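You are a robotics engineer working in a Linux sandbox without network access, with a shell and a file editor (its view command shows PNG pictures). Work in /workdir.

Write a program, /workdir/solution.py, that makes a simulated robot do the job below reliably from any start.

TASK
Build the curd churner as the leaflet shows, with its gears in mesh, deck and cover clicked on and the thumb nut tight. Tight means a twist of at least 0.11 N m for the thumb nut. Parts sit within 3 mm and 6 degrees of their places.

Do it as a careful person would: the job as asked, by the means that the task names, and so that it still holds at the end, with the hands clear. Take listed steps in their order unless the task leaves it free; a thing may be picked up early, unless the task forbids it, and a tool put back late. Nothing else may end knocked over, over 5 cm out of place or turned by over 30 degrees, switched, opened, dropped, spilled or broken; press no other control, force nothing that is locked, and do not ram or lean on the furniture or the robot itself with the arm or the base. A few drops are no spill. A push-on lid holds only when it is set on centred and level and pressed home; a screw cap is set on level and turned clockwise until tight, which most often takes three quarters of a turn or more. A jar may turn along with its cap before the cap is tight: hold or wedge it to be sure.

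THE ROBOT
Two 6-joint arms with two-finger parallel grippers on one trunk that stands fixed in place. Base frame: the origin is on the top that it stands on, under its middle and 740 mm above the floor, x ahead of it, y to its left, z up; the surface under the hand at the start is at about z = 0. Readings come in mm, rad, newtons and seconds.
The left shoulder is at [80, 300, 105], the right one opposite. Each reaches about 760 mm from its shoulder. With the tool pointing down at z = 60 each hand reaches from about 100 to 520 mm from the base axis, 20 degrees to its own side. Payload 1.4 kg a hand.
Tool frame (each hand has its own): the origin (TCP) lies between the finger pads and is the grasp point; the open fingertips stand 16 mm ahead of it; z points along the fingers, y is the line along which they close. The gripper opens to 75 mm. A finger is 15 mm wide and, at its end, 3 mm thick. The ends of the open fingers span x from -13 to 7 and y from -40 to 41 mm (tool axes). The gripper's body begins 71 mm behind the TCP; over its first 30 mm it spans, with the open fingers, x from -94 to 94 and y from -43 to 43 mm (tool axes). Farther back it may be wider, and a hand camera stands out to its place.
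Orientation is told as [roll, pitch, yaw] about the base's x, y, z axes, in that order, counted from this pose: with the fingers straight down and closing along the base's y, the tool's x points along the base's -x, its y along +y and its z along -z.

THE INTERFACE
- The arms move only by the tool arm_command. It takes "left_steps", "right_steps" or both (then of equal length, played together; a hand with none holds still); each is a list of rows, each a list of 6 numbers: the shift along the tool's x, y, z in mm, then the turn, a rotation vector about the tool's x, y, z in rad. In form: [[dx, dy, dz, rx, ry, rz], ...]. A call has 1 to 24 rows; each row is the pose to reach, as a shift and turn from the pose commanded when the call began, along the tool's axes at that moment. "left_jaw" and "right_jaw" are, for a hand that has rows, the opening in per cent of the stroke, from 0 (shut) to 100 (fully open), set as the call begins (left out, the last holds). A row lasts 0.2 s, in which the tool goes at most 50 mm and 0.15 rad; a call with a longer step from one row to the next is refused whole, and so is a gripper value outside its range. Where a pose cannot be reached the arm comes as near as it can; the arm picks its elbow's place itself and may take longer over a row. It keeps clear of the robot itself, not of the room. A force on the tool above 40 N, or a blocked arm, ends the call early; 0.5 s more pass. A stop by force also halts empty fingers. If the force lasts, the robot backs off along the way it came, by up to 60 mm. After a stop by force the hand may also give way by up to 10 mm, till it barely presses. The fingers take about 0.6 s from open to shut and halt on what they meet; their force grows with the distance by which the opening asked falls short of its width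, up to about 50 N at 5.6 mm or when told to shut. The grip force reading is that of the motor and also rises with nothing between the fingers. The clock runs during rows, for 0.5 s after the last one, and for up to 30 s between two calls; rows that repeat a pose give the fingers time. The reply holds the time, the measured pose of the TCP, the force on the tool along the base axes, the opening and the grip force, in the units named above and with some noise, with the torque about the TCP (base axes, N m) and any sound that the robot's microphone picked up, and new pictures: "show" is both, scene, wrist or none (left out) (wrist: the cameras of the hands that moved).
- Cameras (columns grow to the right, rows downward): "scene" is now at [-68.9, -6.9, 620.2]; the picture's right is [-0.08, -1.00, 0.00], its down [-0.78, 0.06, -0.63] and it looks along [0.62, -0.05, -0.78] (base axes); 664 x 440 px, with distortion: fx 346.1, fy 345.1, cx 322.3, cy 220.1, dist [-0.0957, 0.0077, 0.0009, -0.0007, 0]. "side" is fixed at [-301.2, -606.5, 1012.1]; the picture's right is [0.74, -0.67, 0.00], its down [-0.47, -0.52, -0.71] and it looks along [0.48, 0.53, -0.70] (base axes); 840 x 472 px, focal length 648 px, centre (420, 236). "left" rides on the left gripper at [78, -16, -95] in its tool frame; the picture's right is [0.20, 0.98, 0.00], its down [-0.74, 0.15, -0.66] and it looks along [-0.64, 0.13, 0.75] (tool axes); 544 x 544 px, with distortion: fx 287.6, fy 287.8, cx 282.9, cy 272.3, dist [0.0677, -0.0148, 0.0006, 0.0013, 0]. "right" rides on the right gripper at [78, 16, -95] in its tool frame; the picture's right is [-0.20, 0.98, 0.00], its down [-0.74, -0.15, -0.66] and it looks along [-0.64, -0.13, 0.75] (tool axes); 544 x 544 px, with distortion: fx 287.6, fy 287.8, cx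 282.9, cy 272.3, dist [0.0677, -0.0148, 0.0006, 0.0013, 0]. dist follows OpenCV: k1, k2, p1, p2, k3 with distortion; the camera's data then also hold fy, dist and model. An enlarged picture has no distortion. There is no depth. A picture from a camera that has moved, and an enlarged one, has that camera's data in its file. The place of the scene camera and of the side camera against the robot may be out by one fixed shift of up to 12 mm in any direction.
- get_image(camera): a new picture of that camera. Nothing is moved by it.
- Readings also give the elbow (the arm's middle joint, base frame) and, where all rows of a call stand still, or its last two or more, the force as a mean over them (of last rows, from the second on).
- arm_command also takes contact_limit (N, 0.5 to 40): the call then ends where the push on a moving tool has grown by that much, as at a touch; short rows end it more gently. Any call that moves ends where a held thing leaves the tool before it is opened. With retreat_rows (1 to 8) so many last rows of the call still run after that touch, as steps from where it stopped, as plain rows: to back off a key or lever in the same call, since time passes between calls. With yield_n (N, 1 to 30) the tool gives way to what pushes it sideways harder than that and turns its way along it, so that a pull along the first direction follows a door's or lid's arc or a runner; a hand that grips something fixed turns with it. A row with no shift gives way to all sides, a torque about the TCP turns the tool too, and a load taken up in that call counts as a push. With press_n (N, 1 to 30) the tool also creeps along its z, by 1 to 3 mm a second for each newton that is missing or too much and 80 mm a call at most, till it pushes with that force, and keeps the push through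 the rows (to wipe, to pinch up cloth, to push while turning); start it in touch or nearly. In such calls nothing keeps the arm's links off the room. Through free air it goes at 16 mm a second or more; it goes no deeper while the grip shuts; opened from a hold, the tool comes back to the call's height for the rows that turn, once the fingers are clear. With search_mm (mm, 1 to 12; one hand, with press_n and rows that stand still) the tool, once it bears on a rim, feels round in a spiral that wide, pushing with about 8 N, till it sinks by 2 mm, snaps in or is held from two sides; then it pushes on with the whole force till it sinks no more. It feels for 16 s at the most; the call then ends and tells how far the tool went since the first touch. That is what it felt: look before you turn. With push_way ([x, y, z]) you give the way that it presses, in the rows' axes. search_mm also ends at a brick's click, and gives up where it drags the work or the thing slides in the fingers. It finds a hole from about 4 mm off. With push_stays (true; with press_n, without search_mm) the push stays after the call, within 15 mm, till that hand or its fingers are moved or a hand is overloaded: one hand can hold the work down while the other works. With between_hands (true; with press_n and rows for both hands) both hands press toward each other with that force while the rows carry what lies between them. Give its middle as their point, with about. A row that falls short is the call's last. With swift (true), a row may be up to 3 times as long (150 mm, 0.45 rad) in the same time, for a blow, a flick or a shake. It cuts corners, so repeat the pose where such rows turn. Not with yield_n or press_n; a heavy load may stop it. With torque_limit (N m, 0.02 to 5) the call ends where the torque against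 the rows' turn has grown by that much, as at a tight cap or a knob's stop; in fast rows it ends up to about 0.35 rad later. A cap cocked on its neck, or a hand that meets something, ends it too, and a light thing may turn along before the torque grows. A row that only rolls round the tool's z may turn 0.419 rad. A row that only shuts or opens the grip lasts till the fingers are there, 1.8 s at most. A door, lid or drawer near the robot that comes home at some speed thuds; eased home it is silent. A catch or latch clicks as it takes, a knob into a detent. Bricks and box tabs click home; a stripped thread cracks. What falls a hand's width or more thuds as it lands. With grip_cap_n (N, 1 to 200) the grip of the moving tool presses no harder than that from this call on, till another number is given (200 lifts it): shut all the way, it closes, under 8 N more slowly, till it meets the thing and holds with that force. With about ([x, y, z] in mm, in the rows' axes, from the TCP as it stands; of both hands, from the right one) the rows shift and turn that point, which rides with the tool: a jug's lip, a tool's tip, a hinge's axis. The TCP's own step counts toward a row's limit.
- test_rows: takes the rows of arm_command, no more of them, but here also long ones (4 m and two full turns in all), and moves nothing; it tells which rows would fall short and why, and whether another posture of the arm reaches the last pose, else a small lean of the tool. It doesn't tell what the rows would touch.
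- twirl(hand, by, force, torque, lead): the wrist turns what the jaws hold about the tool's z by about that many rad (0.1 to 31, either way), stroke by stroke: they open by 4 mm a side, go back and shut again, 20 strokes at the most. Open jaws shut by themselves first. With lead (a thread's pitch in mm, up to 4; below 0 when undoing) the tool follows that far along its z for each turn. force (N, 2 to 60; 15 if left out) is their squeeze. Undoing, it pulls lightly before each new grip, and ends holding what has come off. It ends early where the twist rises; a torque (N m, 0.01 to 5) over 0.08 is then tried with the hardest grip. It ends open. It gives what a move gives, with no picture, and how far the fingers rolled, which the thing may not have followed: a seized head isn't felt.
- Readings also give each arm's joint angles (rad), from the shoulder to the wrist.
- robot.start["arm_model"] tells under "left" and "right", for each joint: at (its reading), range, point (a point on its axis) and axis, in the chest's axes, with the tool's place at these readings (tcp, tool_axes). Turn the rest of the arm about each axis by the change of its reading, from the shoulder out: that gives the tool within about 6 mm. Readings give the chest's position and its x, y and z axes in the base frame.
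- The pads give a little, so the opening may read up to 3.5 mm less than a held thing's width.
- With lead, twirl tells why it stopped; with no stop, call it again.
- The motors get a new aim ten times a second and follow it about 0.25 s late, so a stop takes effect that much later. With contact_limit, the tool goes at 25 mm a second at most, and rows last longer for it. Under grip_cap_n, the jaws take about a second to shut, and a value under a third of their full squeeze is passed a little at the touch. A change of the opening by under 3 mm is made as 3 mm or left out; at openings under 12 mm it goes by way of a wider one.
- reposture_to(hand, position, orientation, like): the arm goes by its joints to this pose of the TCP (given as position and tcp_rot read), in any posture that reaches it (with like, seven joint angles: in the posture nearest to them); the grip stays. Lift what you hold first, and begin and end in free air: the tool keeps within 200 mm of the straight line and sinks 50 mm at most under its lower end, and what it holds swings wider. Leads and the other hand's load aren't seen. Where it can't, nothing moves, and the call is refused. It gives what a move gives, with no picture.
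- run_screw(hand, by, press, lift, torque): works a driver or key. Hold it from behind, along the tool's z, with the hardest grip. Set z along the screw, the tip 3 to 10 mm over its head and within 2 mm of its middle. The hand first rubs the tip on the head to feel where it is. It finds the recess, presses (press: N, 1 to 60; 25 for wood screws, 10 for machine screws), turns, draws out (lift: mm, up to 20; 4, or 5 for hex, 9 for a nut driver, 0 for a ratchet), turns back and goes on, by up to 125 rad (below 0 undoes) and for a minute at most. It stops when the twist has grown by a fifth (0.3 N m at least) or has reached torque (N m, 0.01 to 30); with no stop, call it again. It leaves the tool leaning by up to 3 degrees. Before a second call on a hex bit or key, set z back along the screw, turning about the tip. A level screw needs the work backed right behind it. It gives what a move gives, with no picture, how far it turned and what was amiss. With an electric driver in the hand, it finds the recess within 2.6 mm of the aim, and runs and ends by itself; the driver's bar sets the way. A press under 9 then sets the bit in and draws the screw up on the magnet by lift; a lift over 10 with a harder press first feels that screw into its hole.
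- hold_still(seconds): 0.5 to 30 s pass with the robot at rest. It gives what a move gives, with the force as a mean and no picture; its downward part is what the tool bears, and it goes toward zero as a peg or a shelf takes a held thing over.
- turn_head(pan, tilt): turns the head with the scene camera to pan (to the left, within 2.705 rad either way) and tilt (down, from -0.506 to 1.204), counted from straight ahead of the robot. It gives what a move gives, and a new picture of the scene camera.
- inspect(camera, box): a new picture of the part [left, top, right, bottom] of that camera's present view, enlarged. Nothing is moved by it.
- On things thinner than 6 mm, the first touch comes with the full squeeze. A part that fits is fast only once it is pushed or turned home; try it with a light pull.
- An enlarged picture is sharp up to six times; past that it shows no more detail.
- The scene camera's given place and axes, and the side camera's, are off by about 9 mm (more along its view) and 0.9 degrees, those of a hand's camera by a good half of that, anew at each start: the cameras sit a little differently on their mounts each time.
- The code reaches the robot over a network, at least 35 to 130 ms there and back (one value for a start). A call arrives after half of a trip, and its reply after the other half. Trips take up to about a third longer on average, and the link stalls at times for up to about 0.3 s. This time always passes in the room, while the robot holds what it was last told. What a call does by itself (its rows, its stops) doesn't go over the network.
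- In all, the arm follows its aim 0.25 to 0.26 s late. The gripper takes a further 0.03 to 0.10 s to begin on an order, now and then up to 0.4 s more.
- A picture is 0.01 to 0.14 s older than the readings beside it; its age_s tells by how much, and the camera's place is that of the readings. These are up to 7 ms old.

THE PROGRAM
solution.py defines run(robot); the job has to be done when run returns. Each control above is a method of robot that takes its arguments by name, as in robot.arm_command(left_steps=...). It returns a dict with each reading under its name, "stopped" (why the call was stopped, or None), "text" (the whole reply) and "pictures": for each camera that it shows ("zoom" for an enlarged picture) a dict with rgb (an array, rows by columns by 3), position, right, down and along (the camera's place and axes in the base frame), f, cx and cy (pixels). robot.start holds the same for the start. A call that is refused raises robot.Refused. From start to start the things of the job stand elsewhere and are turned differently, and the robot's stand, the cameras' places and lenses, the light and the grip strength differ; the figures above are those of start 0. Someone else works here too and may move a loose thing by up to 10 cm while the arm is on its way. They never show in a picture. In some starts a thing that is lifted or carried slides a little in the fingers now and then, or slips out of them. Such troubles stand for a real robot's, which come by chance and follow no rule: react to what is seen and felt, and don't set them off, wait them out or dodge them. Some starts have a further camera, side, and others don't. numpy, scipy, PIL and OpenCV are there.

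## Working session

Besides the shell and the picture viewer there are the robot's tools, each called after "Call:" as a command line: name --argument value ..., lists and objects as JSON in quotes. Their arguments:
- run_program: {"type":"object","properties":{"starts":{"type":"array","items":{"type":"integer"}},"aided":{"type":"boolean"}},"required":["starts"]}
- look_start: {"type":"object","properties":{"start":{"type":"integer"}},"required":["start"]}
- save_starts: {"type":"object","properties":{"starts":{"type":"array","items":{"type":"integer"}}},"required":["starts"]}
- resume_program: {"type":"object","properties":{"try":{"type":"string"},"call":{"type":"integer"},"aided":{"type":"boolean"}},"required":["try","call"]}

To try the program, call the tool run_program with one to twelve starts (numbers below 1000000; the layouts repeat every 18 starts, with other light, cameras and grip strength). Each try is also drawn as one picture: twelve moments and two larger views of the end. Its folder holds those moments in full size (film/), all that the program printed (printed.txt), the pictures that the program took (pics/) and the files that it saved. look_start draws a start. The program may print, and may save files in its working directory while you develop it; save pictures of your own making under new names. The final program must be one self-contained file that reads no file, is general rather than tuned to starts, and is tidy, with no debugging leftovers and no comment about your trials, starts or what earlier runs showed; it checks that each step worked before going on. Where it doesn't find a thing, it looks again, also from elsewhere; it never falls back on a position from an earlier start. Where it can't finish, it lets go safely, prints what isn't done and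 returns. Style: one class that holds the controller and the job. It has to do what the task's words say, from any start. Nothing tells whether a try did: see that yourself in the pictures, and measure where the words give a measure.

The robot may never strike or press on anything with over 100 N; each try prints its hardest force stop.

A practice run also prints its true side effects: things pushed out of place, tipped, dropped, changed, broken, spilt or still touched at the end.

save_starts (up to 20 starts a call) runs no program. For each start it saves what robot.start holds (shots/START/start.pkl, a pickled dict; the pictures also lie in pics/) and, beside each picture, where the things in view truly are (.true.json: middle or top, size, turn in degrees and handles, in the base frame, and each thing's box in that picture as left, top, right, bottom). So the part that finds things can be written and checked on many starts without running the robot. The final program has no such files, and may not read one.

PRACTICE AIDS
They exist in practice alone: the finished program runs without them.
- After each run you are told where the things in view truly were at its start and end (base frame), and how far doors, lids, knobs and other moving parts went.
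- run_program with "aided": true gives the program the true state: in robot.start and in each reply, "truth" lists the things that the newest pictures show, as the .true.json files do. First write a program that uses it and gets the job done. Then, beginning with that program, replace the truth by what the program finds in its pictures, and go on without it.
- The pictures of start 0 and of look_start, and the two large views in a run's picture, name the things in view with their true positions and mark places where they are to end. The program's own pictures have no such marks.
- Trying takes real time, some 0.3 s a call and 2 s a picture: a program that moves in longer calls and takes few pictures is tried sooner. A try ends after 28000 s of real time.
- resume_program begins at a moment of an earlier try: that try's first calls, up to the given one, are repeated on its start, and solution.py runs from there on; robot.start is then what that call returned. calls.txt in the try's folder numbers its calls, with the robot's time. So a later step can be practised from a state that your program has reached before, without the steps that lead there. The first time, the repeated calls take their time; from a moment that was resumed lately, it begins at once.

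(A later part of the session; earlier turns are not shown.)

```bash
cd /workdir && sed -n 268,585p job.py
```

```text
    def obstacles(self, *but):
        room = [body(STOCK, self.board.pose), body(TRUNK, frame()),
                body(BACKDROP, self.board.pose @ frame((0, 160, -BOARD_TOP), turn(-X * 0.5)))]
        feet = [body(FOOT, base_shift(arm) @ frame(arm.points[0] * [1, 1, 0])) for arm in self.arms]
        return self.things(*but) + room + feet

    def blinds(self, *but):
        """All that may hide something: the things, and the robot itself."""
        hands = [blind(shape, self.tool(arm)) for arm in self.arms
                 for shape in (fingers(arm.opening, FINGER), HOUSING, BRACKET)]
        return self.things(*but) + hands + [blind(limbs(arm)) for arm in self.arms]

    def casing(self):
        """The jar with what is clicked onto it, as one kind of thing."""
        parts = [body(JAR, frame())] + [body(step.kind, step.seat) for step in self.steps if step.part and step.clicks]
        shape = merged(parts, frame())
        return Record(**{**vars(JAR), 'shape': shape, 'hull': shape.points, 'mark': (0, 0, 45 if parts[1:] else 6)})

    def place_jar(self, pose):
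        self.jar = body(JAR, levelled(pose, BOARD_TOP))
        for step in self.steps:
            if step.part:
                step.part.pose = self.jar.pose @ step.seat

    def missing(self):
        """The kinds of the things whose places are not known, one for each thing."""
        counts = [sum(step.kind is kind and not step.part for step in self.steps) + (kind is JAR and not self.jar)
                  - sum(thing.kind is kind for thing in self.loose) for kind in SOUGHT]
        return [kind for kind, count in zip(SOUGHT, counts) for _ in range(count)]

    def get_bearings(self):
        """Turn the head to the work, and set its camera right by the board. Returns its view of the work top."""
        self.take(self.ask('turn_head', pan=0.08, tilt=0.98))
        self.lenses['scene'], self.head = self.reply['pictures']['scene'], None
        view = self.panorama()
        self.head, rough, fits = view.rig, find_board(view), []
        for shift in (0, -7, 7, -14):
            board = loosen(body(BOARD, frame(shift * X) @ rough), [200, 200, 0.01], [0.001, 0.001, 20])
            self.head.pose = view.read
            loosen(self.head, 10, 0.9)
            settle([view], [board], (12, 10, 8, 6, 5, 4, 3, 2, 1.5, 1, 1))
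            fits.append((agreement(view, board)[0], board, self.head.pose))
        share, board, self.head.pose = max(fits, key=lambda fit: fit[0])
        self.note('board', share)  # dev
        if share < 0.25:
            raise Trouble('the work board is not seen')
        self.board, self.head.info, board.info = board, None, None
        self.pegs = [body(PEG, board.pose @ frame((*peg, 0))) for peg in PEGS]
        return view

    def survey(self, view, fallen):
        """Seek the missing things in a view of the work top; after trouble, also as they may lie after a fall."""
        masks, free = colour_masks(view, self.board), work_area(view)
        for sought in self.missing():
            blinds = self.blinds(*self.pegs)
            for part in blinds:
                free &= 1 - cv2.dilate(silhouette(view, part), np.ones((7, 7)))
            looks = self.casing() if sought is JAR else sought
            share, thing = best_candidate(view, looks, masks[sought.colour] & free, self.board, blinds, fallen)
            self.note('found', sought.name, share, *([] if thing is None else [middle(thing), np.degrees(tilt_of(thing.pose))]))  # dev
            if share > 0.5 and sought is JAR:
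                self.place_jar(thing.pose)
            elif share > 0.5:
                self.loose.append(thing)
        self.show([view], self.things(), 'survey', 0)  # dev

    def search(self):
        """Seek what the head does not see with the hands' cameras."""
        for bearing in (-0.4, 0.4, -1.1):
            for arm in self.arms:
                if self.missing() and arm.held is None:
                    place = arm.points[0] * [1, 1, 0] + turn(Z * bearing * arm.side) @ [200, 0, 190]
                    self.travel(arm, eased(arm, pointing(place, bearing * arm.side)), 75)
                    picture = self.mosaic(arm.hand, (0, 0.45), (0, 0.45), 0.55, 520)
                    self.survey(as_view(picture, rig_at(self.tool(arm) @ true_mount(arm))), True)
                    self.park(arm)
        if self.missing():
            raise Trouble('the %s is not found' % self.missing()[0].name)

    def find_fingers(self, arm):
        """Learn how the hand's camera sits on the hand from where it sees the open fingers."""
        mount, slopes = true_mount(arm), np.eye(len(arm.errors))[MOUNT]
        rig = rig_at(mount, np.linalg.inv(arm.doubt[MOUNT, MOUNT]))
        tips, sight = body(kind('fingers', fingers(75), []), frame()), unit(TIP * Z - mount[:3, 3])
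        view = as_view(self.zoom(arm.hand, carry(inverse(mount), fingers(75, FINGER[3:]).points), 0.1), rig)
        seen = matches(view, tips, [frame(sight * depth) for depth in range(-16, 17, 4)], 16, (), 0.8)
        share = place_camera(view, tips, seen[:5], FINE)
        self.show([view], [tips], 'fingers', offset(rig.pose, mount) * [1, 1, 1, 57, 57, 57])  # dev
        if share > 0.5:
            learn(arm, slopes, offset(rig.pose, mount), rig.doubt)
        return share > 0.5

    def find_arm(self, arm):
        """Learn an arm's errors from where its camera sees everything on the board."""
        world = body(kind('world', merged([self.board, *self.things()], self.board.pose), []), self.board.pose)
        world.kind.hull, rig = JAR.hull, self.hand_rig(arm)
        view = as_view(self.enlarge(arm.hand, np.array([0, 0, 1, 1])), rig)
        hand = [blind(fingers(arm.opening, FINGER), self.tool(arm))]
        draws = np.random.default_rng(0).normal(size=(30, 6)) @ np.linalg.cholesky(np.linalg.inv(rig.info)).T
        poses = [rig.guess @ inverse(nudged(rig.guess, draw)) @ world.pose for draw in [np.zeros(6), *draws]]
        seen = matches(view, world, poses, 35, hand, 3)
        share = place_camera(view, world, seen[:5], (10, 8, 6, 5, 4, 3, *FINE[:6]), riders=hand)
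        hand = [blind(hand[0].shape, rig.pose @ inverse(true_mount(arm)))]
        settle([view], [loosen(world, 0.7, 0.15)], FINE[3:], hand)
        self.show([view], [world], 'world', offset(rig.pose, rig.guess) * [1, 1, 1, 57, 57, 57], hand)  # dev
        if share > 0.55:
            learn(arm, rig.slopes, offset(rig.pose, rig.guess), rig.doubt)
        return share > 0.55

    def get_ready(self):
        """Clear the view, find everything, and learn how each arm differs from its readings."""
        for arm in self.arms:
            for x, y in ((380, 300), (300, 500), (150, 550)):
                joints = joints_for(arm, pointing([x, y * arm.side, 175], np.arctan2((y - 300) * arm.side, x - 80), 0.3))
                self.reposture(arm, joints)
                self.jaws(arm, 75)
                if self.find_fingers(arm):
                    break
            else:
                raise Trouble('the %s hand does not see its fingers' % arm.hand)
            self.park(arm)
        self.survey(self.get_bearings(), False)
        centre = (self.jar or self.board).pose[:3, 3]
        for arm in self.arms:
            way, seen = unit((centre - arm.points[0]) * [1, 1, 0]), 0
            for back, height, yaw in ((60, 170, 0), (60, 140, 0.8), (60, 140, -0.8), (120, 170, -0.4), (120, 170, 0.4),
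                                      (170, 150, 0)):
                if seen < 3:
                    tool = pointing(centre - back * way + height * Z, np.arctan2(way[1], way[0]) + yaw, 0.2)
                    self.swing(arm, readings_for(arm, eased(arm, tool), arm.joints))
                    seen += self.find_arm(arm)
            if not seen:
                raise Trouble('the %s hand does not find its place' % arm.hand)
            self.park(arm)
        self.search()

    def check_grip(self, arm):
        """Measure how the held thing sits between the fingers. Returns it."""
        thing, tool = arm.held, self.tool(arm)
        if arm.opening < arm.width - 5:
            raise Trouble('the %s has slipped out of the hand' % thing.kind.name)
        pinch, axis = carry(arm.grip, arm.pinch), arm.grip[:3, 2]
        thing.pose = tool @ frame(-pinch[1] * Y) @ spin(np.cross(axis, unit(axis * [1, 0, 1])), pinch) @ arm.grip
        across, axis = tool[:3, 1], thing.pose[:3, 2]
        site = frame(carry(thing.pose, arm.pinch), np.c_[np.cross(across, axis), across, axis])
        expected, blinds, fits = thing.pose, self.blinds(thing), []
        for reach, slide, angles in ((6, 2, np.linspace(-0.12, 0.12, 5)), (18, 8, np.linspace(-0.48, 0.48, 13))):
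            thing.pose = expected
            loosen(thing, [slide, 0.25, slide], [0.5, 2 * slide, 5], site)
            view = self.hand_view(arm, thing, margin=reach / 150)
            poses = [site @ spin(Y * angle) @ inverse(site) @ expected for angle in angles]
            seen = matches(view, thing, poses, reach, blinds, 0.6)[:slide // 2]
            fits.append((place_thing(view, thing, seen, FINE, blinds), thing.pose, thing.doubt))
            if fits[-1][0] > 0.52:
                break
        (share, thing.pose, thing.doubt), thing.info = max(fits, key=lambda fit: fit[0]), None
        self.record([arm], [view], None, (), [thing], blinds)  # dev
        self.show([view], [thing], 'grip', offset(inverse(tool) @ thing.pose, arm.grip) * [1, 1, 1, 57, 57, 57], blinds)  # dev
        if share < 0.35:
            thing.pose, arm.chances = expected, 0
            raise Trouble('the %s is not seen in the hand' % thing.kind.name)
        arm.grip = inverse(tool) @ thing.pose
        return thing

    def look(self, arms, thing, parts=(), reach=8):
        """Measure a resting thing, made of the given parts, and what the first hand holds; learn the arms' errors."""
        held = [self.check_grip(arms[0])] if arms[0].held else []
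        blinds, flat = self.blinds(thing, *parts), tilt_of(thing.pose) < 0.03 and thing.pose[2, 3] < BOARD_TOP + 3
        before = thing.pose = levelled(thing.pose, ground(self.board, thing.pose[:3, 3])) if flat else thing.pose
        loosen(thing, [2, 2, 0.1 if flat else 1.5], [0.05, 0.05, 3] if flat else 5, frame(middle(thing)))
        turned = [spin(Z * angle, middle(thing)) for angle in (0, -0.06, 0.06)]
        scene = self.scene_view([thing, *held])
        share = place_thing(scene, thing, [before], FINE[3:], blinds)
        if share < 0.65:
            seen = matches(scene, thing, [pose @ before for pose in turned], reach, blinds)
            share = place_thing(scene, thing, [thing.pose, *seen], FINE[2:], blinds)
        if share < 0.4 or agreement(scene, thing, blinds)[1] < 25:
            thing.pose, share = before, 0
        views, fixed = [self.hand_view(arm, thing, self.hand_rig(arm)) for arm in arms], body(thing.kind, thing.pose)
        rigs, covered = [view.rig for view in views], any(part.kind is DECK for part in held)
        for view in views[covered:]:
            seen = matches(view, fixed, [pose @ fixed.pose for pose in turned], reach, blinds, 0.8)
            place_camera(view, fixed, [fixed.pose, *seen[:2]], FINE[2:], blinds)
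        for part in held:
            if covered:
                outside = [Record(**{**vars(view), 'rig': rig_at(view.rig.pose)}) for view in [scene, *views[1:]]]
                seen = loosen(body(part.kind, part.pose), 3, 1)
                settle(outside, [seen], (5, 4, 3, *FINE[:5]), self.blinds(part))
                rigs[0].pose = seen.pose @ inverse(part.pose) @ rigs[0].guess
            part.info, part.rides = np.linalg.inv(part.doubt), rigs[0]
            part.guess, part.pose = part.pose, rigs[0].pose @ inverse(rigs[0].guess) @ part.pose
        views += [scene] if held or share else []
        settle(views, [thing, *held], FINE[2:], blinds)
        if thing.kind.aliases:
            resolve_aliases(views, thing, FINE[3:], blinds)
        self.record(arms, views, thing, parts, held, blinds)  # dev
        self.show(views, [thing, *held], 'look', np.r_[offset(rigs[0].pose, rigs[0].guess) * [1, 1, 1, 57, 57, 57], offset(thing.pose, before)[[0, 1, 2, 5]] * [1, 1, 1, 57]], blinds)  # dev
        for part in (thing, *held):
            part.info = part.rides = None
        if support(views, thing, blinds) < 0.38:
            raise Trouble('the %s is not where it was' % thing.kind.name)
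        for arm, rig in zip(arms, rigs):
            learn(arm, rig.slopes, offset(rig.pose, rig.guess), rig.doubt)
        for part in held:
            arms[0].grip = inverse(self.tool(arms[0])) @ part.pose

    def look_at_jar(self, arm):
        whole, other = body(self.casing(), self.jar.pose), self.other(arm)
        parts = [self.jar] + [step.part for step in self.steps if step.part and step.clicks]
        self.look([arm] + [other] * other.watching, whole, parts)
        self.place_jar(whole.pose)

    def check_seat(self, arm, step):
        """Measure how a step's part sits on the churner, with the other hand watching.

        Returns how high it is above its seat, or None if it is not seen there."""
        self.look_at_jar(arm)
        seated, blinds = body(step.kind, self.jar.pose @ step.seat), self.blinds(step.part)
        views = [self.hand_view(each, seated, margin=0.08) for each in (arm, self.other(arm))]
        views.append(self.scene_view([seated]))
        turns = np.linspace(-step.stray, step.stray, 2 * int(step.stray / 0.06) + 1)
        guesses = sorted((body(step.kind, seated.pose @ spin(Z * angle)) for angle in turns),
                         key=lambda guess: -support(views, guess, blinds))[:3]
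        guesses += [body(step.kind, raised(seated.pose, gate.height)) for gate in step.gates]
        for guess in guesses:
            settle(views, [loosen(guess, [0.3, 0.3, 2], [0.3, 0.3, 3])], FINE, blinds)
        shares = [support(views, guess, blinds) for guess in guesses]
        best = inverse(seated.pose) @ guesses[np.argmax(shares)].pose
        self.show(views, [guesses[np.argmax(shares)]], 'seat', np.r_[offset(best, frame()) * [1, 1, 1, 57, 57, 57], np.array(shares) * 100], blinds)  # dev
        if max(shares) < 0.35:
            return None
        step.seat = step.seat @ spin(Z * yaw_of(best))
        self.place_jar(self.jar.pose)
        return best[2, 3]

    # Planning

    def seats(self, step):
        """The poses that a part may have in its seat, and what speaks against each."""
        yaws, costs = step.yaws, np.zeros(len(step.yaws))
        if step.kind is SMALL_GEAR:
            beater = next(other for other in self.steps if other.place[:2] == step.place[:2])
            costs = 30 * np.abs(wrapped(yaws - yaw_of(beater.seat), np.pi / 2))
        if step.kind is CRANK:
            yaws = yaws + wrapped(yaw_of(self.big_gear().seat), np.pi / 3)
        return np.array([self.jar.pose @ frame(step.place, turn(Z * yaw)) for yaw in yaws]), costs

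    def big_gear(self):
        return next(step for step in self.steps if step.kind is BIG_GEAR)

    def restings(self, thing):
        """Poses in which a thing may be let go on the board, the more upright the better, and their costs."""
        spots = carry(self.board.pose, [(x, y, 0) for x in range(-320, 321, 20) for y in range(-100, 101, 20)])
        others, tilt, goals, costs = self.obstacles(thing), tilt_of(thing.pose), [], []
        room = np.minimum(gaps(spots + 8 * Z, others), gaps(spots + 50 * Z, others) - 20)
        leans = [(lean, 8 * lean) for lean in np.radians(np.arange(0, thing.kind.drop + 1, 15))]
        leans += [(tilt - 1.3, 20)] * (tilt > 2.3) + [(tilt, 40)] * (0.8 < tilt < 2.6)
        for arm in self.arms:
            ways = (arm.points[0] - spots) * [1, 1, 0]
            worth = 150 / np.clip(room, 1, 90) + ((np.linalg.norm(ways, axis=1) - 280) / 110) ** 2
            for _ in range(3):
                best = worth.argmin()
                for lean, cost in leans:
                    poses = resting_poses(thing, spots[best], lean)
                    averted = (1 - poses[:, :3, 2] @ unit(ways[best])) * (lean > 0.8)
                    crowded = np.array([gaps(carry(pose, thing.kind.hull[::7]), others).min() < 8 for pose in poses])
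                    goals.append(poses[~crowded])
                    costs.append((cost + worth[best] + 12 * averted)[~crowded])
                worth[np.linalg.norm(spots - spots[best], axis=1) < 70] = 1e3
        return np.concatenate(goals), np.concatenate(costs)

    def best_carry(self, thing, grips, goals, costs, lift, last):
        """The best arm and grip to carry a thing to one of some goals, if there is any; the last plan is favoured."""
        others, picks, plans = self.obstacles(thing), thing.pose @ grips.poses, []
        for arm in self.arms:
            picking = burden(arm, picks, grips.widths + 16, others, [thing, self.board], grips.costs)
            if last:
                likeness = (picks[:, :3, :3] * last.tool[:3, :3]).sum((1, 2))
                picking += 2 * np.sqrt(np.maximum(3 - likeness, 0)) + 8 * (arm is not last.arm)
            slope, down = (goals[:, 2, :3] @ grips.poses[:, :3, axis].T for axis in (1, 2))
            goal, grip = np.nonzero(np.isfinite(picking) & (np.abs(slope) < 0.2) & (down < -0.45))
            places = goals[goal] @ grips.poses[grip]
            total = picking[grip] + costs[goal] + strain(arm, raised(places, lift))
            total = burden(arm, places, grips.widths[grip] + 8, others, [self.board], total)
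            if np.isfinite(total).any():
                grip = grip[total.argmin()]
                plans.append(Record(cost=total.min(), arm=arm, thing=thing, grip=grips.poses[grip], tool=picks[grip],
                                    width=grips.widths[grip], pinch=grips.pinches[grip]))
        return min(plans, key=lambda plan: plan.cost, default=None)

    def plan(self, things, step, last=None):
        """The best way to carry one of some things into its seat; failing that, to where it can be taken better."""
        for final in (True, False):
            plans = [self.best_carry(thing, grips_of(thing, True), *self.seats(step), step.over, last) if final else
                     self.best_carry(thing, grips_of(thing, False), *self.restings(thing), 30, last)
                     for thing in things if not final or tilt_of(thing.pose) < 0.8]
            if any(plans):
                return Record(**vars(min(filter(None, plans), key=lambda plan: plan.cost)), final=final)
        raise Trouble('there is no way to take the %s' % step.kind.name)

    def best_goal(self, arm, goals, costs, lift):
        """Of some poses for the held thing, the one that suits the arm best."""
        tools = goals @ inverse(arm.grip)
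        costs = burden(arm, tools, np.full(len(tools), arm.width + 8), self.obstacles(arm.held), [self.board],
                       costs + strain(arm, raised(tools, lift)))
        if not np.isfinite(costs).any():
            arm.chances = 0
            raise Trouble('the %s cannot be put in place as it is held' % arm.held.kind.name)
        return goals[costs.argmin()]

    # Handling the parts

    def fetch(self, step):
        """Take up a part for a step. Returns the arm that holds it."""
        plan = self.plan([thing for thing in self.loose if thing.kind is step.kind], step)
        thing, self.heard = plan.thing, ''
        for _ in range(3):
```

```bash
cd /workdir && cat plan.py kin.py harness.py fake.py t3.py
```

```text
from find import *

DOWN = np.diag([-1.0, 1.0, -1.0])
FINE_LEANS = np.radians([-40, -30, -20, -10, 0, 5, 10, 15, 20, 25, 32, 40])


def pointing(place, yaw=0.0, lean=0.0):
    """A tool pose with the fingers down, leaning away from the camera's side, then turned about the vertical."""
    return frame(place, turn(Z * yaw) @ turn(-Y * lean) @ DOWN)


def raised(pose, height):
    return frame(Z * height) @ pose


def tilt_of(pose):
    return np.arccos(np.clip(pose[2, 2], -1, 1))


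def yaw_of(pose):
    return np.arctan2(pose[1, 0] - pose[0, 1], pose[0, 0] + pose[1, 1])


def wrapped(angle, period=2 * np.pi):
    return (angle + period / 2) % period - period / 2


def eased(arm, tool):
    """The same place of the tool, leaning outward as far as the wrist's pitch needs."""
    across = unit(np.cross(tool[:3, 3] - arm.points[0], Z))
    for _ in range(6):
        pitch = readings_for(arm, tool, arm.joints)[3]
        excess = 0.1 if np.isnan(pitch) else pitch - (arm.limits[1, 3] - 0.09)
        if excess < 0.005:
            break
        tool = spin(0.7 * excess * across, tool[:3, 3]) @ tool
    return tool


def hand_balls(arm, opening):
    """Balls (x, y, z, radius) that fill a hand, in the tool's frame."""
    balls = [(x, y, -72, 24) for x in (-76, -40, -4) for y in (-28, 0, 28)]
    balls += [(-44, 0, -120, 50), (-44, 0, -180, 50), (35, 0, -115, 30), (*arm.mount[:3, 3] + [4, 0, -4], 30)]
    for z in (14.2, 9, 3, -4, -12, -22, -34, -47):
        near, far, inner, outer = (np.interp(z, FINGER[:, 0], column) for column in FINGER[:, 1:].T)
        radius = (outer - inner) / 2
        balls += [(x, side * (opening / 2 + inner + radius), z, radius)
                  for x in np.linspace(far + radius, near - radius, 4) for side in (1, -1)]
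    return np.array(balls)


def gaps(points, things):
    """How far each point is from the nearest of the things."""
    least = np.full(points.shape[:-1], 200.0)
    for thing in things:
        x, y, z = np.moveaxis(carry(inverse(thing.pose), points), -1, 0)
        for at_x, at_y, half_x, half_y, corner, low, high, wall in thing.kind.blocks:
            along, across = np.abs(x - at_x) - half_x + corner, np.abs(y - at_y) - half_y + corner
            flat = np.hypot(np.maximum(along, 0), np.maximum(across, 0)) + np.minimum(np.maximum(along, across), 0)
            flat = np.abs(flat - corner + wall / 2) - wall / 2 if wall else flat - corner
            tall = np.maximum(low - z, z - high)
            gap = np.hypot(np.maximum(flat, 0), np.maximum(tall, 0)) + np.minimum(np.maximum(flat, tall), 0)
            least = np.minimum(least, gap)
    return least


def clearance(tools, balls, things):
    """For each pose of the tool, the least gap between its balls and the things."""
    centres = balls[:, :3] @ tools[:, :3, :3].transpose(0, 2, 1) + tools[:, None, :3, 3]
    return (gaps(centres, things) - balls[:, 3]).min(1)


def grips_of(thing, fine):
    """The ways to hold a thing from above: the tool's poses in its frame, the width and the point held, and a cost.

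    The fine ones are those with which it can be put into its seat."""
    rows, level = [], np.arctan2(thing.pose[2, 1], thing.pose[2, 0])
    for rank, (x, width, low, high) in enumerate([*thing.kind.grips, *(() if fine else thing.kind.rough)]):
        for lean in FINE_LEANS if fine else np.radians(np.arange(-180, 180, 6)):
            dip, half, along = 5.5 * abs(np.sin(lean)), min(high - low, 22) / 2, np.cos(lean)
            for depth in {np.clip((half - dip) / max(abs(along), 0.5), 3, most) for most in (11, 6)} if fine else (3, 7):
                height = max(high - half, low + dip + depth * along) if along > -0.5 else high - half
                pinch = np.array([x, 0, min(height, high - 1)])
                cost = 2 * rank + 0.1 * (half - depth) + 1.5 * fine * lean ** 2
                for yaw in level + np.arange(24) * np.pi / 12:
                    pose = pointing(pinch, yaw, lean) @ frame(Z * (depth - TIP))
                    slope, down = thing.pose[2, :3] @ pose[:3, 1:3]
                    if down < -0.45 and abs(slope) < (0.5 if fine else 0.1):
                        rows.append((pose, width, pinch, cost + 3 * (1 + down) + 5 * slope ** 2))
    poses, widths, pinches, costs = (np.array([row[column] for row in rows]) for column in range(4))
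    return Record(poses=poses.reshape(-1, 4, 4), widths=widths, pinches=pinches, costs=costs)


def resting_poses(thing, spot, lean):
    """Poses of a thing tipped to a lean from the upright, turned in all ways, that touch the board at a spot."""
    tilt, hull, poses = tilt_of(thing.pose), thing.kind.hull, []
    headings = [thing.pose[:3, 2] * [1, 1, 0] + 1e-6 * X] if tilt < 2.9 else [X, Y, -X, -Y]
    for heading in headings:
        axes = turn(unit(np.cross(Z, heading)) * (lean - tilt)) @ thing.pose[:3, :3]
        points = hull @ axes.T
        foot = np.r_[(points.min(0) + points.max(0))[:2] / 2, points[:, 2].min()]
        poses += [frame(spot, yaw) @ frame(-foot, axes) for yaw in tipped(Z, *range(0, 360, 20))]
    return np.array(poses)


def strain(arm, tools):
    """A cost for how near these poses bring the arm to its limits; infinite where it can't take them."""
    joints = readings_for(arm, tools, arm.joints)
    room = np.minimum(joints - arm.limits[0], arm.limits[1] - joints)
    reach = np.linalg.norm(tools[..., :2, 3] - arm.points[0, :2], axis=-1)
    cost = (25 * (np.maximum(0.25 - room, 0) ** 2).sum(-1) + 0.1 * joints[..., 5] ** 2 + 0.5 * np.cos(joints[..., 4]) ** 2
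            + (np.maximum(reach - 330, 0) / 130) ** 2 + (np.maximum(200 - reach, 0) / 70) ** 2)
    return np.where((room > 0.1).all(-1), cost, np.inf)


def burden(arm, tools, openings, things, close, so_far):
    """Add to some costs the strain of these poses and their nearness to things; the close ones may be nearer."""
    cost = so_far + strain(arm, tools)
    for opening in np.unique(openings):
        chosen, balls = np.flatnonzero(np.isfinite(cost) & (openings == opening)), hand_balls(arm, opening)
        gap = 3 * clearance(tools[chosen], balls, close) + 3
        gap[gap > 2] = np.minimum(gap[gap > 2], clearance(tools[chosen[gap > 2]], balls, things))
        cost[chosen] += np.where(gap > 2, 12 / np.clip(gap, 1, 15), np.inf)
    return cost


def above(tool, thing):
    """The tool raised till its fingertips are well clear of a thing."""
    top = carry(thing.pose, thing.kind.hull)[:, 2].max()
    return raised(tool, max(20, top + 16 - carry(tool, fingers(40).points)[:, 2].min()))
from vis import *

JOINTS = [0, 1, 3, 4, 5, 6]
STIFFNESS = np.array([80, 80, 80, 10, 10, 10.0])  # N m for each rad that a joint trails its aim
STICTION = np.array([0.0055, 0.011, 0.008, 0.007, 0.0055, 0.0065])  # rad that it trails for friction
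ZEROS, BASE, MOUNT, PLAY, FLEX, LOCAL = (slice(first, first + 6) for first in range(0, 36, 6))
ERROR_SIZES = np.r_[0.02, 0.02, 0.02, 0.045, 0.045, 0.05,
                    10, 10, 4, 0.015, 0.015, 0.001,
                    5, 5, 5, 0.006, 0.006, 0.006,
                    0.003, 0.0005, 0.0005, 0.001, 0.001, 0.001,
                    0.002, 0.002, 0.002, 0.012, 0.012, 0.012,
                    0.0025, 0.0025, 0.0025, 0.004, 0.004, 0.004]


def new_arm(start, hand):
    """An arm's geometry, with the estimate of how it differs from its readings."""
    model, chest = start['arm_model'][hand], np.array(start['chest position'])
    left, _, right = np.linalg.svd(np.array(model['tool_axes']).T)
    arm = Record(hand=hand, at=np.array(model['at'])[JOINTS], limits=np.array(model['range'])[JOINTS].T,
                 points=np.array(model['point'])[JOINTS] + chest, axes=unit(np.array(model['axis'])[JOINTS]),
                 tool=frame(model['tcp'] + chest, left @ right),
                 errors=np.zeros(len(ERROR_SIZES)), doubt=np.diag(ERROR_SIZES ** 2), ways=np.zeros(6))
    across, ahead, roll = arm.axes[1], unit(np.cross(arm.axes[5], arm.axes[1])), arm.axes[5]
    wrist = arm.points[5] + roll * ((arm.points[4] - arm.points[5]) @ roll)
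    arm.wrist = carry(inverse(arm.tool), wrist)
    arm.lengths = np.linalg.norm(np.cross(np.diff([*arm.points[1:4], wrist], axis=0), across), axis=1)
    arm.shoulder = np.array([np.linalg.norm((arm.points[1] - arm.points[0])[:2]), arm.points[1, 2]])
    ahead *= np.sign(ahead @ np.cross(across, Z))
    arm.signs = np.sign((arm.axes * [Z, across, across, across, ahead, arm.tool[:3, 2]]).sum(1))
    arm.zeros = arm.at - arm.signs * link_angles(arm, arm.tool)
    return arm


def link_angles(arm, tools):
    """The angles between the links that bring the tool to the given poses; nan where they are out of reach."""
    wrist = tools[..., :3, :3] @ arm.wrist + tools[..., :3, 3] - [*arm.points[0, :2], arm.shoulder[1]]
    out, along, back = unit(wrist * [1, 1, 0]), tools[..., :3, 2], -tools[..., :3, 0]
    across = np.cross(Z, out)
    ahead = unit(np.cross(along, across))
    link = np.cross(across, ahead)
    upper, fore, last = arm.lengths
    span = wrist - arm.shoulder[0] * out - last * link
    length = np.linalg.norm(span, axis=-1)

    def angle(one, other, axis):
        return np.arctan2((np.cross(one, other) * axis).sum(-1), (one * other).sum(-1))

    with np.errstate(invalid='ignore'):
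        rise = np.arccos((length ** 2 + upper ** 2 - fore ** 2) / (2 * length * upper))
        fall = np.arccos((length ** 2 + fore ** 2 - upper ** 2) / (2 * length * fore))
    slope = angle(out, span, across)
    return np.stack([angle(X, out, Z), slope - rise, rise + fall, angle(out, ahead, across) - slope - fall,
                     angle(link, along, ahead), angle(ahead, back, along)], -1)


def joints_for(arm, tools):
    return arm.zeros + arm.signs * link_angles(arm, tools)


def chain(arm, joints):
    """The tool's pose at these joint angles, and a point on each joint's axis with its direction."""
    pose, points, axes = np.eye(4), [], []
    for point, axis, angle in zip(arm.points, arm.axes, joints - arm.at):
        points.append(carry(pose, point))
        axes.append(pose[:3, :3] @ axis)
        pose = pose @ spin(axis * angle, point)
    return pose @ arm.tool, np.array(points), np.array(axes)


def weight_torques(arm, joints):
    """Roughly what each joint bears of the arm's weight, in N m."""
    tool, points, axes = chain(arm, joints)
    masses = np.array([0, 1.2, 1.0, 0.4, 0.4, 0.7])
    middles = np.array([points[0], points[1:3].mean(0), points[2:4].mean(0), *points[4:], carry(tool, [-40, 0, -90])])
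    return np.array([masses[joint:] @ np.cross(middles[joint:] - points[joint], -9.81e-3 * Z) @ axes[joint]
                     for joint in range(6)])


def joint_errors(arm, joints, ways):
    errors = arm.errors
    return errors[ZEROS] + errors[PLAY] * ways + errors[FLEX] * weight_torques(arm, joints) + errors[LOCAL]


def base_shift(arm):
    return frame(arm.errors[BASE][:3]) @ spin(arm.errors[BASE][3:], arm.points[0])


def true_tool(arm, joints):
    return base_shift(arm) @ chain(arm, joints + joint_errors(arm, joints, arm.ways))[0]


def true_mount(arm):
    return nudged(arm.mount, arm.errors[MOUNT])


def readings_for(arm, tools, near):
    """The joint readings at which the tool truly has these poses, with the errors as they are near a posture."""
    return joints_for(arm, inverse(base_shift(arm)) @ tools) - joint_errors(arm, near, arm.ways)


def camera_slopes(arm, joints):
    """The hand camera's true pose, and how it changes with each of the arm's errors."""
    tool, points, axes = chain(arm, joints + joint_errors(arm, joints, arm.ways))
    camera = tool @ true_mount(arm)
    by_joint = np.r_[np.cross(axes, camera[:3, 3] - points).T, axes.T]
    slopes = np.c_[by_joint, lever(points[0], camera[:3, 3]), np.kron(np.eye(2), tool[:3, :3]),
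                   by_joint * arm.ways, by_joint * weight_torques(arm, joints), by_joint]
    return base_shift(arm) @ camera, slopes


def learn(arm, slopes, change, doubt):
    """Take in that a quantity with these slopes was found changed by so much, with so much doubt left."""
    before = slopes @ arm.doubt @ slopes.T
    gain = arm.doubt @ slopes.T @ np.linalg.inv(before)
    arm.errors = arm.errors + gain @ change
    arm.doubt = arm.doubt + gain @ (doubt - before) @ gain.T


def forget(arm, travel):
    """What was learnt about one posture fades as the joints travel (rad)."""
    kept = np.ones(len(ERROR_SIZES))
    kept[LOCAL] = np.exp(-travel / 0.6)
    arm.errors = arm.errors * kept
    arm.doubt = arm.doubt * np.outer(kept, kept) + np.diag((1 - kept ** 2) * ERROR_SIZES ** 2)


def lead_for_push(arm, joints, point):
    """By how much the joints' aims must lead them to push straight down through a point with one newton."""
    _, points, axes = chain(arm, joints)
    return -1e-3 * np.cross(axes, carry(inverse(base_shift(arm)), point) - points)[:, 2] / STIFFNESS
# dev harness: logging, overlays, state snapshots
import time,pickle,traceback
from job import *
from geo import draw
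cv2.setNumThreads(1)
np.set_printoptions(precision=1,suppress=True,linewidth=200)
class Spy:
    def __init__(s,robot): s.rb=robot; s.start=robot.start; s.Refused=robot.Refused; s.n=0
    def __getattr__(s,name):
        f=getattr(s.rb,name)
        def g(**k):
            s.n+=1; return f(**k)
        return g
def fmt(a):
    if isinstance(a,(float,np.floating)): return '%.2f'%a
    if isinstance(a,(np.ndarray,list,tuple)) and np.asarray(a).dtype.kind in 'fiub': return '['+' '.join('%.1f'%x for x in np.ravel(a))+']'
    return str(a)
import shapes,glob,os
KINDS={k:v for k,v in vars(shapes).items() if isinstance(v,Record)}
RECORD=True
class P(pickle.Pickler):
    def persistent_id(s,o):
        if isinstance(o,Spy): return 'robot'
        if isinstance(o,Record):
            for k,v in KINDS.items():
                if v is o: return k
class Dev(Churner):
    def snap(s):
        d=dict(vars(s)); d['lenses']={k:dict(v,rgb=np.zeros((*v['rgb'].shape[:2],0),np.uint8)) for k,v in s.lenses.items()}; d['reply']={k:v for k,v in s.reply.items() if k!='pictures'}
        P(open('state%04d.pkl'%s.robot.n,'wb')).dump(d); s.note('SNAP')
    def record(s,arms,views,thing,parts,held,blinds):
        pk=lambda v:Record(png=cv2.imencode('.png',np.asarray(v.rgb).astype(np.uint8))[1],f=v.f,centre=v.centre,pose=v.rig.pose)
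        nm=lambda b:(b.kind.name if hasattr(b,'kind') else b.shape,b.pose)
        if RECORD: P(open('r%03d.pkl'%(s.k+1),'wb')).dump(Record(arms=[Record(**{**vars(a),'held':None}) for a in arms],views=[pk(v) for v in views],thing=thing and nm(thing),parts=[nm(p) for p in parts],held=[nm(p) for p in held],blinds=[nm(b) for b in blinds]))
    def truth(s,name):
        r=s.robot.get_image(camera='scene'); return ' '.join('%s %d,%d,%d y%d t%d'%(name,*t['centre'],t['yaw'],t['tilt']) for t in r.get('truth',[]) if name in t['name'])
    k=0
    def note(s,*a): open('log.txt','a').write('#%d t%.0f '%(s.robot.n,s.reply['t'])+' '.join(fmt(x) for x in a)+'\n')
    def show(s,views,bodies,tag,info,blinds=()):
        s.k+=1; o=[]; ims=[]
        for v in views:
            v.rgb=np.asarray(v.rgb).astype(np.uint8); o.append(','.join('%.0f/%d'%tuple(np.array(agreement(v,b,blinds))*[100,1]) for b in bodies)); im=draw(v,bodies,blinds,sp=5)
            ims.append(np.pad(im,((0,max(0,544-im.shape[0])),(0,0),(0,0)))[:544])
        cv2.imwrite('o%03d_%s.jpg'%(s.k,tag),np.hstack(ims),[1,92]); s.note('o%03d'%s.k,tag,bodies[0].kind.name,*o,info)
def go(robot,body=lambda s:s.build(),run=None,call=None):
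    spy=Spy(robot); t=time.time()
    if run is None: s=Dev(spy)
    else:
        u=pickle.Unpickler(open(glob.glob('/workdir/runs/%s*/state%04d.pkl'%(run,call))[0],'rb')); u.persistent_load=lambda k:spy if k=='robot' else KINDS[k]
        s=Dev.__new__(Dev); vars(s).update(u.load()); spy.n=call
    try: body(s)
    except Exception: s.note(traceback.format_exc()[-700:]); print(traceback.format_exc()[-150:])
    print('calls',s.robot.n,'real %.0f'%(time.time()-t))
def renew(s):
    old=s.steps; s.steps=[Record(**{**vars(n),'part':o.part}) for n,o in zip(leaflet(),s.steps)]
    for t in s.things(): t.shape=t.kind.shape
# dev: offline robot that replays the survey tiles of starts 18..35
import glob,pickle,json,os,cv2,numpy as np
def lay(k): return glob.glob('/workdir/runs/01[01]_start%d'%(k+18))[0]
def truth(k):
    T={}
    for f in glob.glob('/workdir/shots/%d/pics/*.true.json'%k):
        d=json.load(open(f)); d=d if isinstance(d,list) else d.get('things',d)
        for t in d: T[t['name'],tuple(t['centre'])]=t
    return list(T.values())
class Fake:
    def __init__(s,k):
        d=lay(k); s.start=pickle.load(open(d+'/start.pkl','rb')); L=[pickle.load(open(f,'rb')) for f in sorted(glob.glob(d+'/k*.pkl'))]
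        s.own={(x['cam'],x['tag']):x for x in L if x['cam']!='scene'}; s.full=[x for x in L if x['tag']=='full'][0]; s.wide=[x['p'] for x in L if x['tag']=='wide'][0]; s.tiles=[x['p'] for x in L if x['tag']=='tile']; s.n=0
    def turn_head(s,**k): return dict(s.full['r'],pictures={'scene':s.full['p']})
    def inspect(s,camera,box):
        s.n+=1; p=s.full['p']; K=np.array([[p['f'],0,p['cx']],[0,p['fy'],p['cy']],[0,0,1]])
        c=cv2.undistortPoints(np.array([[[box[0],box[1]]],[[box[2],box[3]]],[[box[0],box[3]]],[[box[2],box[1]]]],float),K,p['dist'])[:,0]; lo,hi=c.min(0),c.max(0)
        f=min(664/(hi-lo)[0],441/(hi-lo)[1]); cx,cy=np.array([332,220.5])-f*(lo+hi)/2; out=np.zeros((441,664,3),np.uint8)
        for t in [s.wide]+s.tiles:
            a=f/t['f']; ox,oy=cx-a*t['cx'],cy-a*t['cy']
            if ox>664 or oy>441 or ox+a*664<0 or oy+a*441<0: continue
            im=t['rgb'] if a>.8 else cv2.GaussianBlur(t['rgb'],(0,0),.35/a)
            Mx=np.array([[a,0,ox+(a-1)/2],[0,a,oy+(a-1)/2]]); m=cv2.warpAffine(np.full(im.shape[:2],255,np.uint8),Mx,(664,441))==255
            out[m]=cv2.warpAffine(im,Mx,(664,441),flags=cv2.INTER_CUBIC,borderMode=cv2.BORDER_REPLICATE)[m]
        return {'pictures':{'zoom':dict(s.tiles[0],rgb=out,f=f,cx=cx,cy=cy)}}
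import sys,time
from job import *
from fake import *
from geo import draw
from tile import tile
np.set_printoptions(precision=1,suppress=True,linewidth=200)
NM={'jar':'churner jar','deck':'gear deck','cover':'gear cover','crank':'churner crank','beater':'churner beater'}
ims=[]
for k in ([int(a) for a in sys.argv[1:]] or range(18)):
    F=Fake(k); s=Churner(F); t0=time.time(); v=s.get_bearings(); t1=time.time(); T=truth(k)
    bt=[t for t in T if 'board' in t['name']][0]; W=frame([*bt['centre'][:2],9],turn(Z*np.radians(bt['yaw'])))@inverse(s.board.pose)
    found=s.survey(v,[DECK,JAR,BIG_GEAR,CRANK,COVER,NUT,SMALL_GEAR,SMALL_GEAR,BEATER,BEATER]); o=[]
    for b in found:
        c=carry(W,middle(b)); t=min([t for t in T if t['name']==NM.get(b.kind.name,b.kind.name)],key=lambda t:np.linalg.norm(t['centre']-c))
        e=np.linalg.norm(c-t['centre']); tl=np.degrees(np.arccos(min(1,b.pose[2,2]))); P=W@b.pose; per=np.degrees(b.kind.looks[1]) or 1e-9
        if b.kind is BIG_GEAR: per=360/26
        if b.kind is SMALL_GEAR: per=30
        dy=(np.degrees(np.arctan2(P[1,0],P[0,0]))-t['yaw']+per/2)%per-per/2 if t['tilt']<45 else 0
        bad=e>3 or abs(tl-t['tilt'])>4 or abs(dy)>3
        o.append('%s %s'%(b.kind.name[:3],b.score[0])+(' <%s e%.0f t%.0f/%.0f y%.0f>'%(b.score[1:],e,tl,t['tilt'],dy) if bad else ''))
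    print(k,'%.0f+%.0fs'%(t1-t0,time.time()-t1),'b%.2f'%agreement(v,s.board)[0],len(found),'; '.join(o),flush=True)
    v.rgb=v.rgb.astype(np.uint8); ims.append(draw(v,found+[s.board]+s.robot_blinds()))
tile(ims[:2],'v/a.png',1,None)
```

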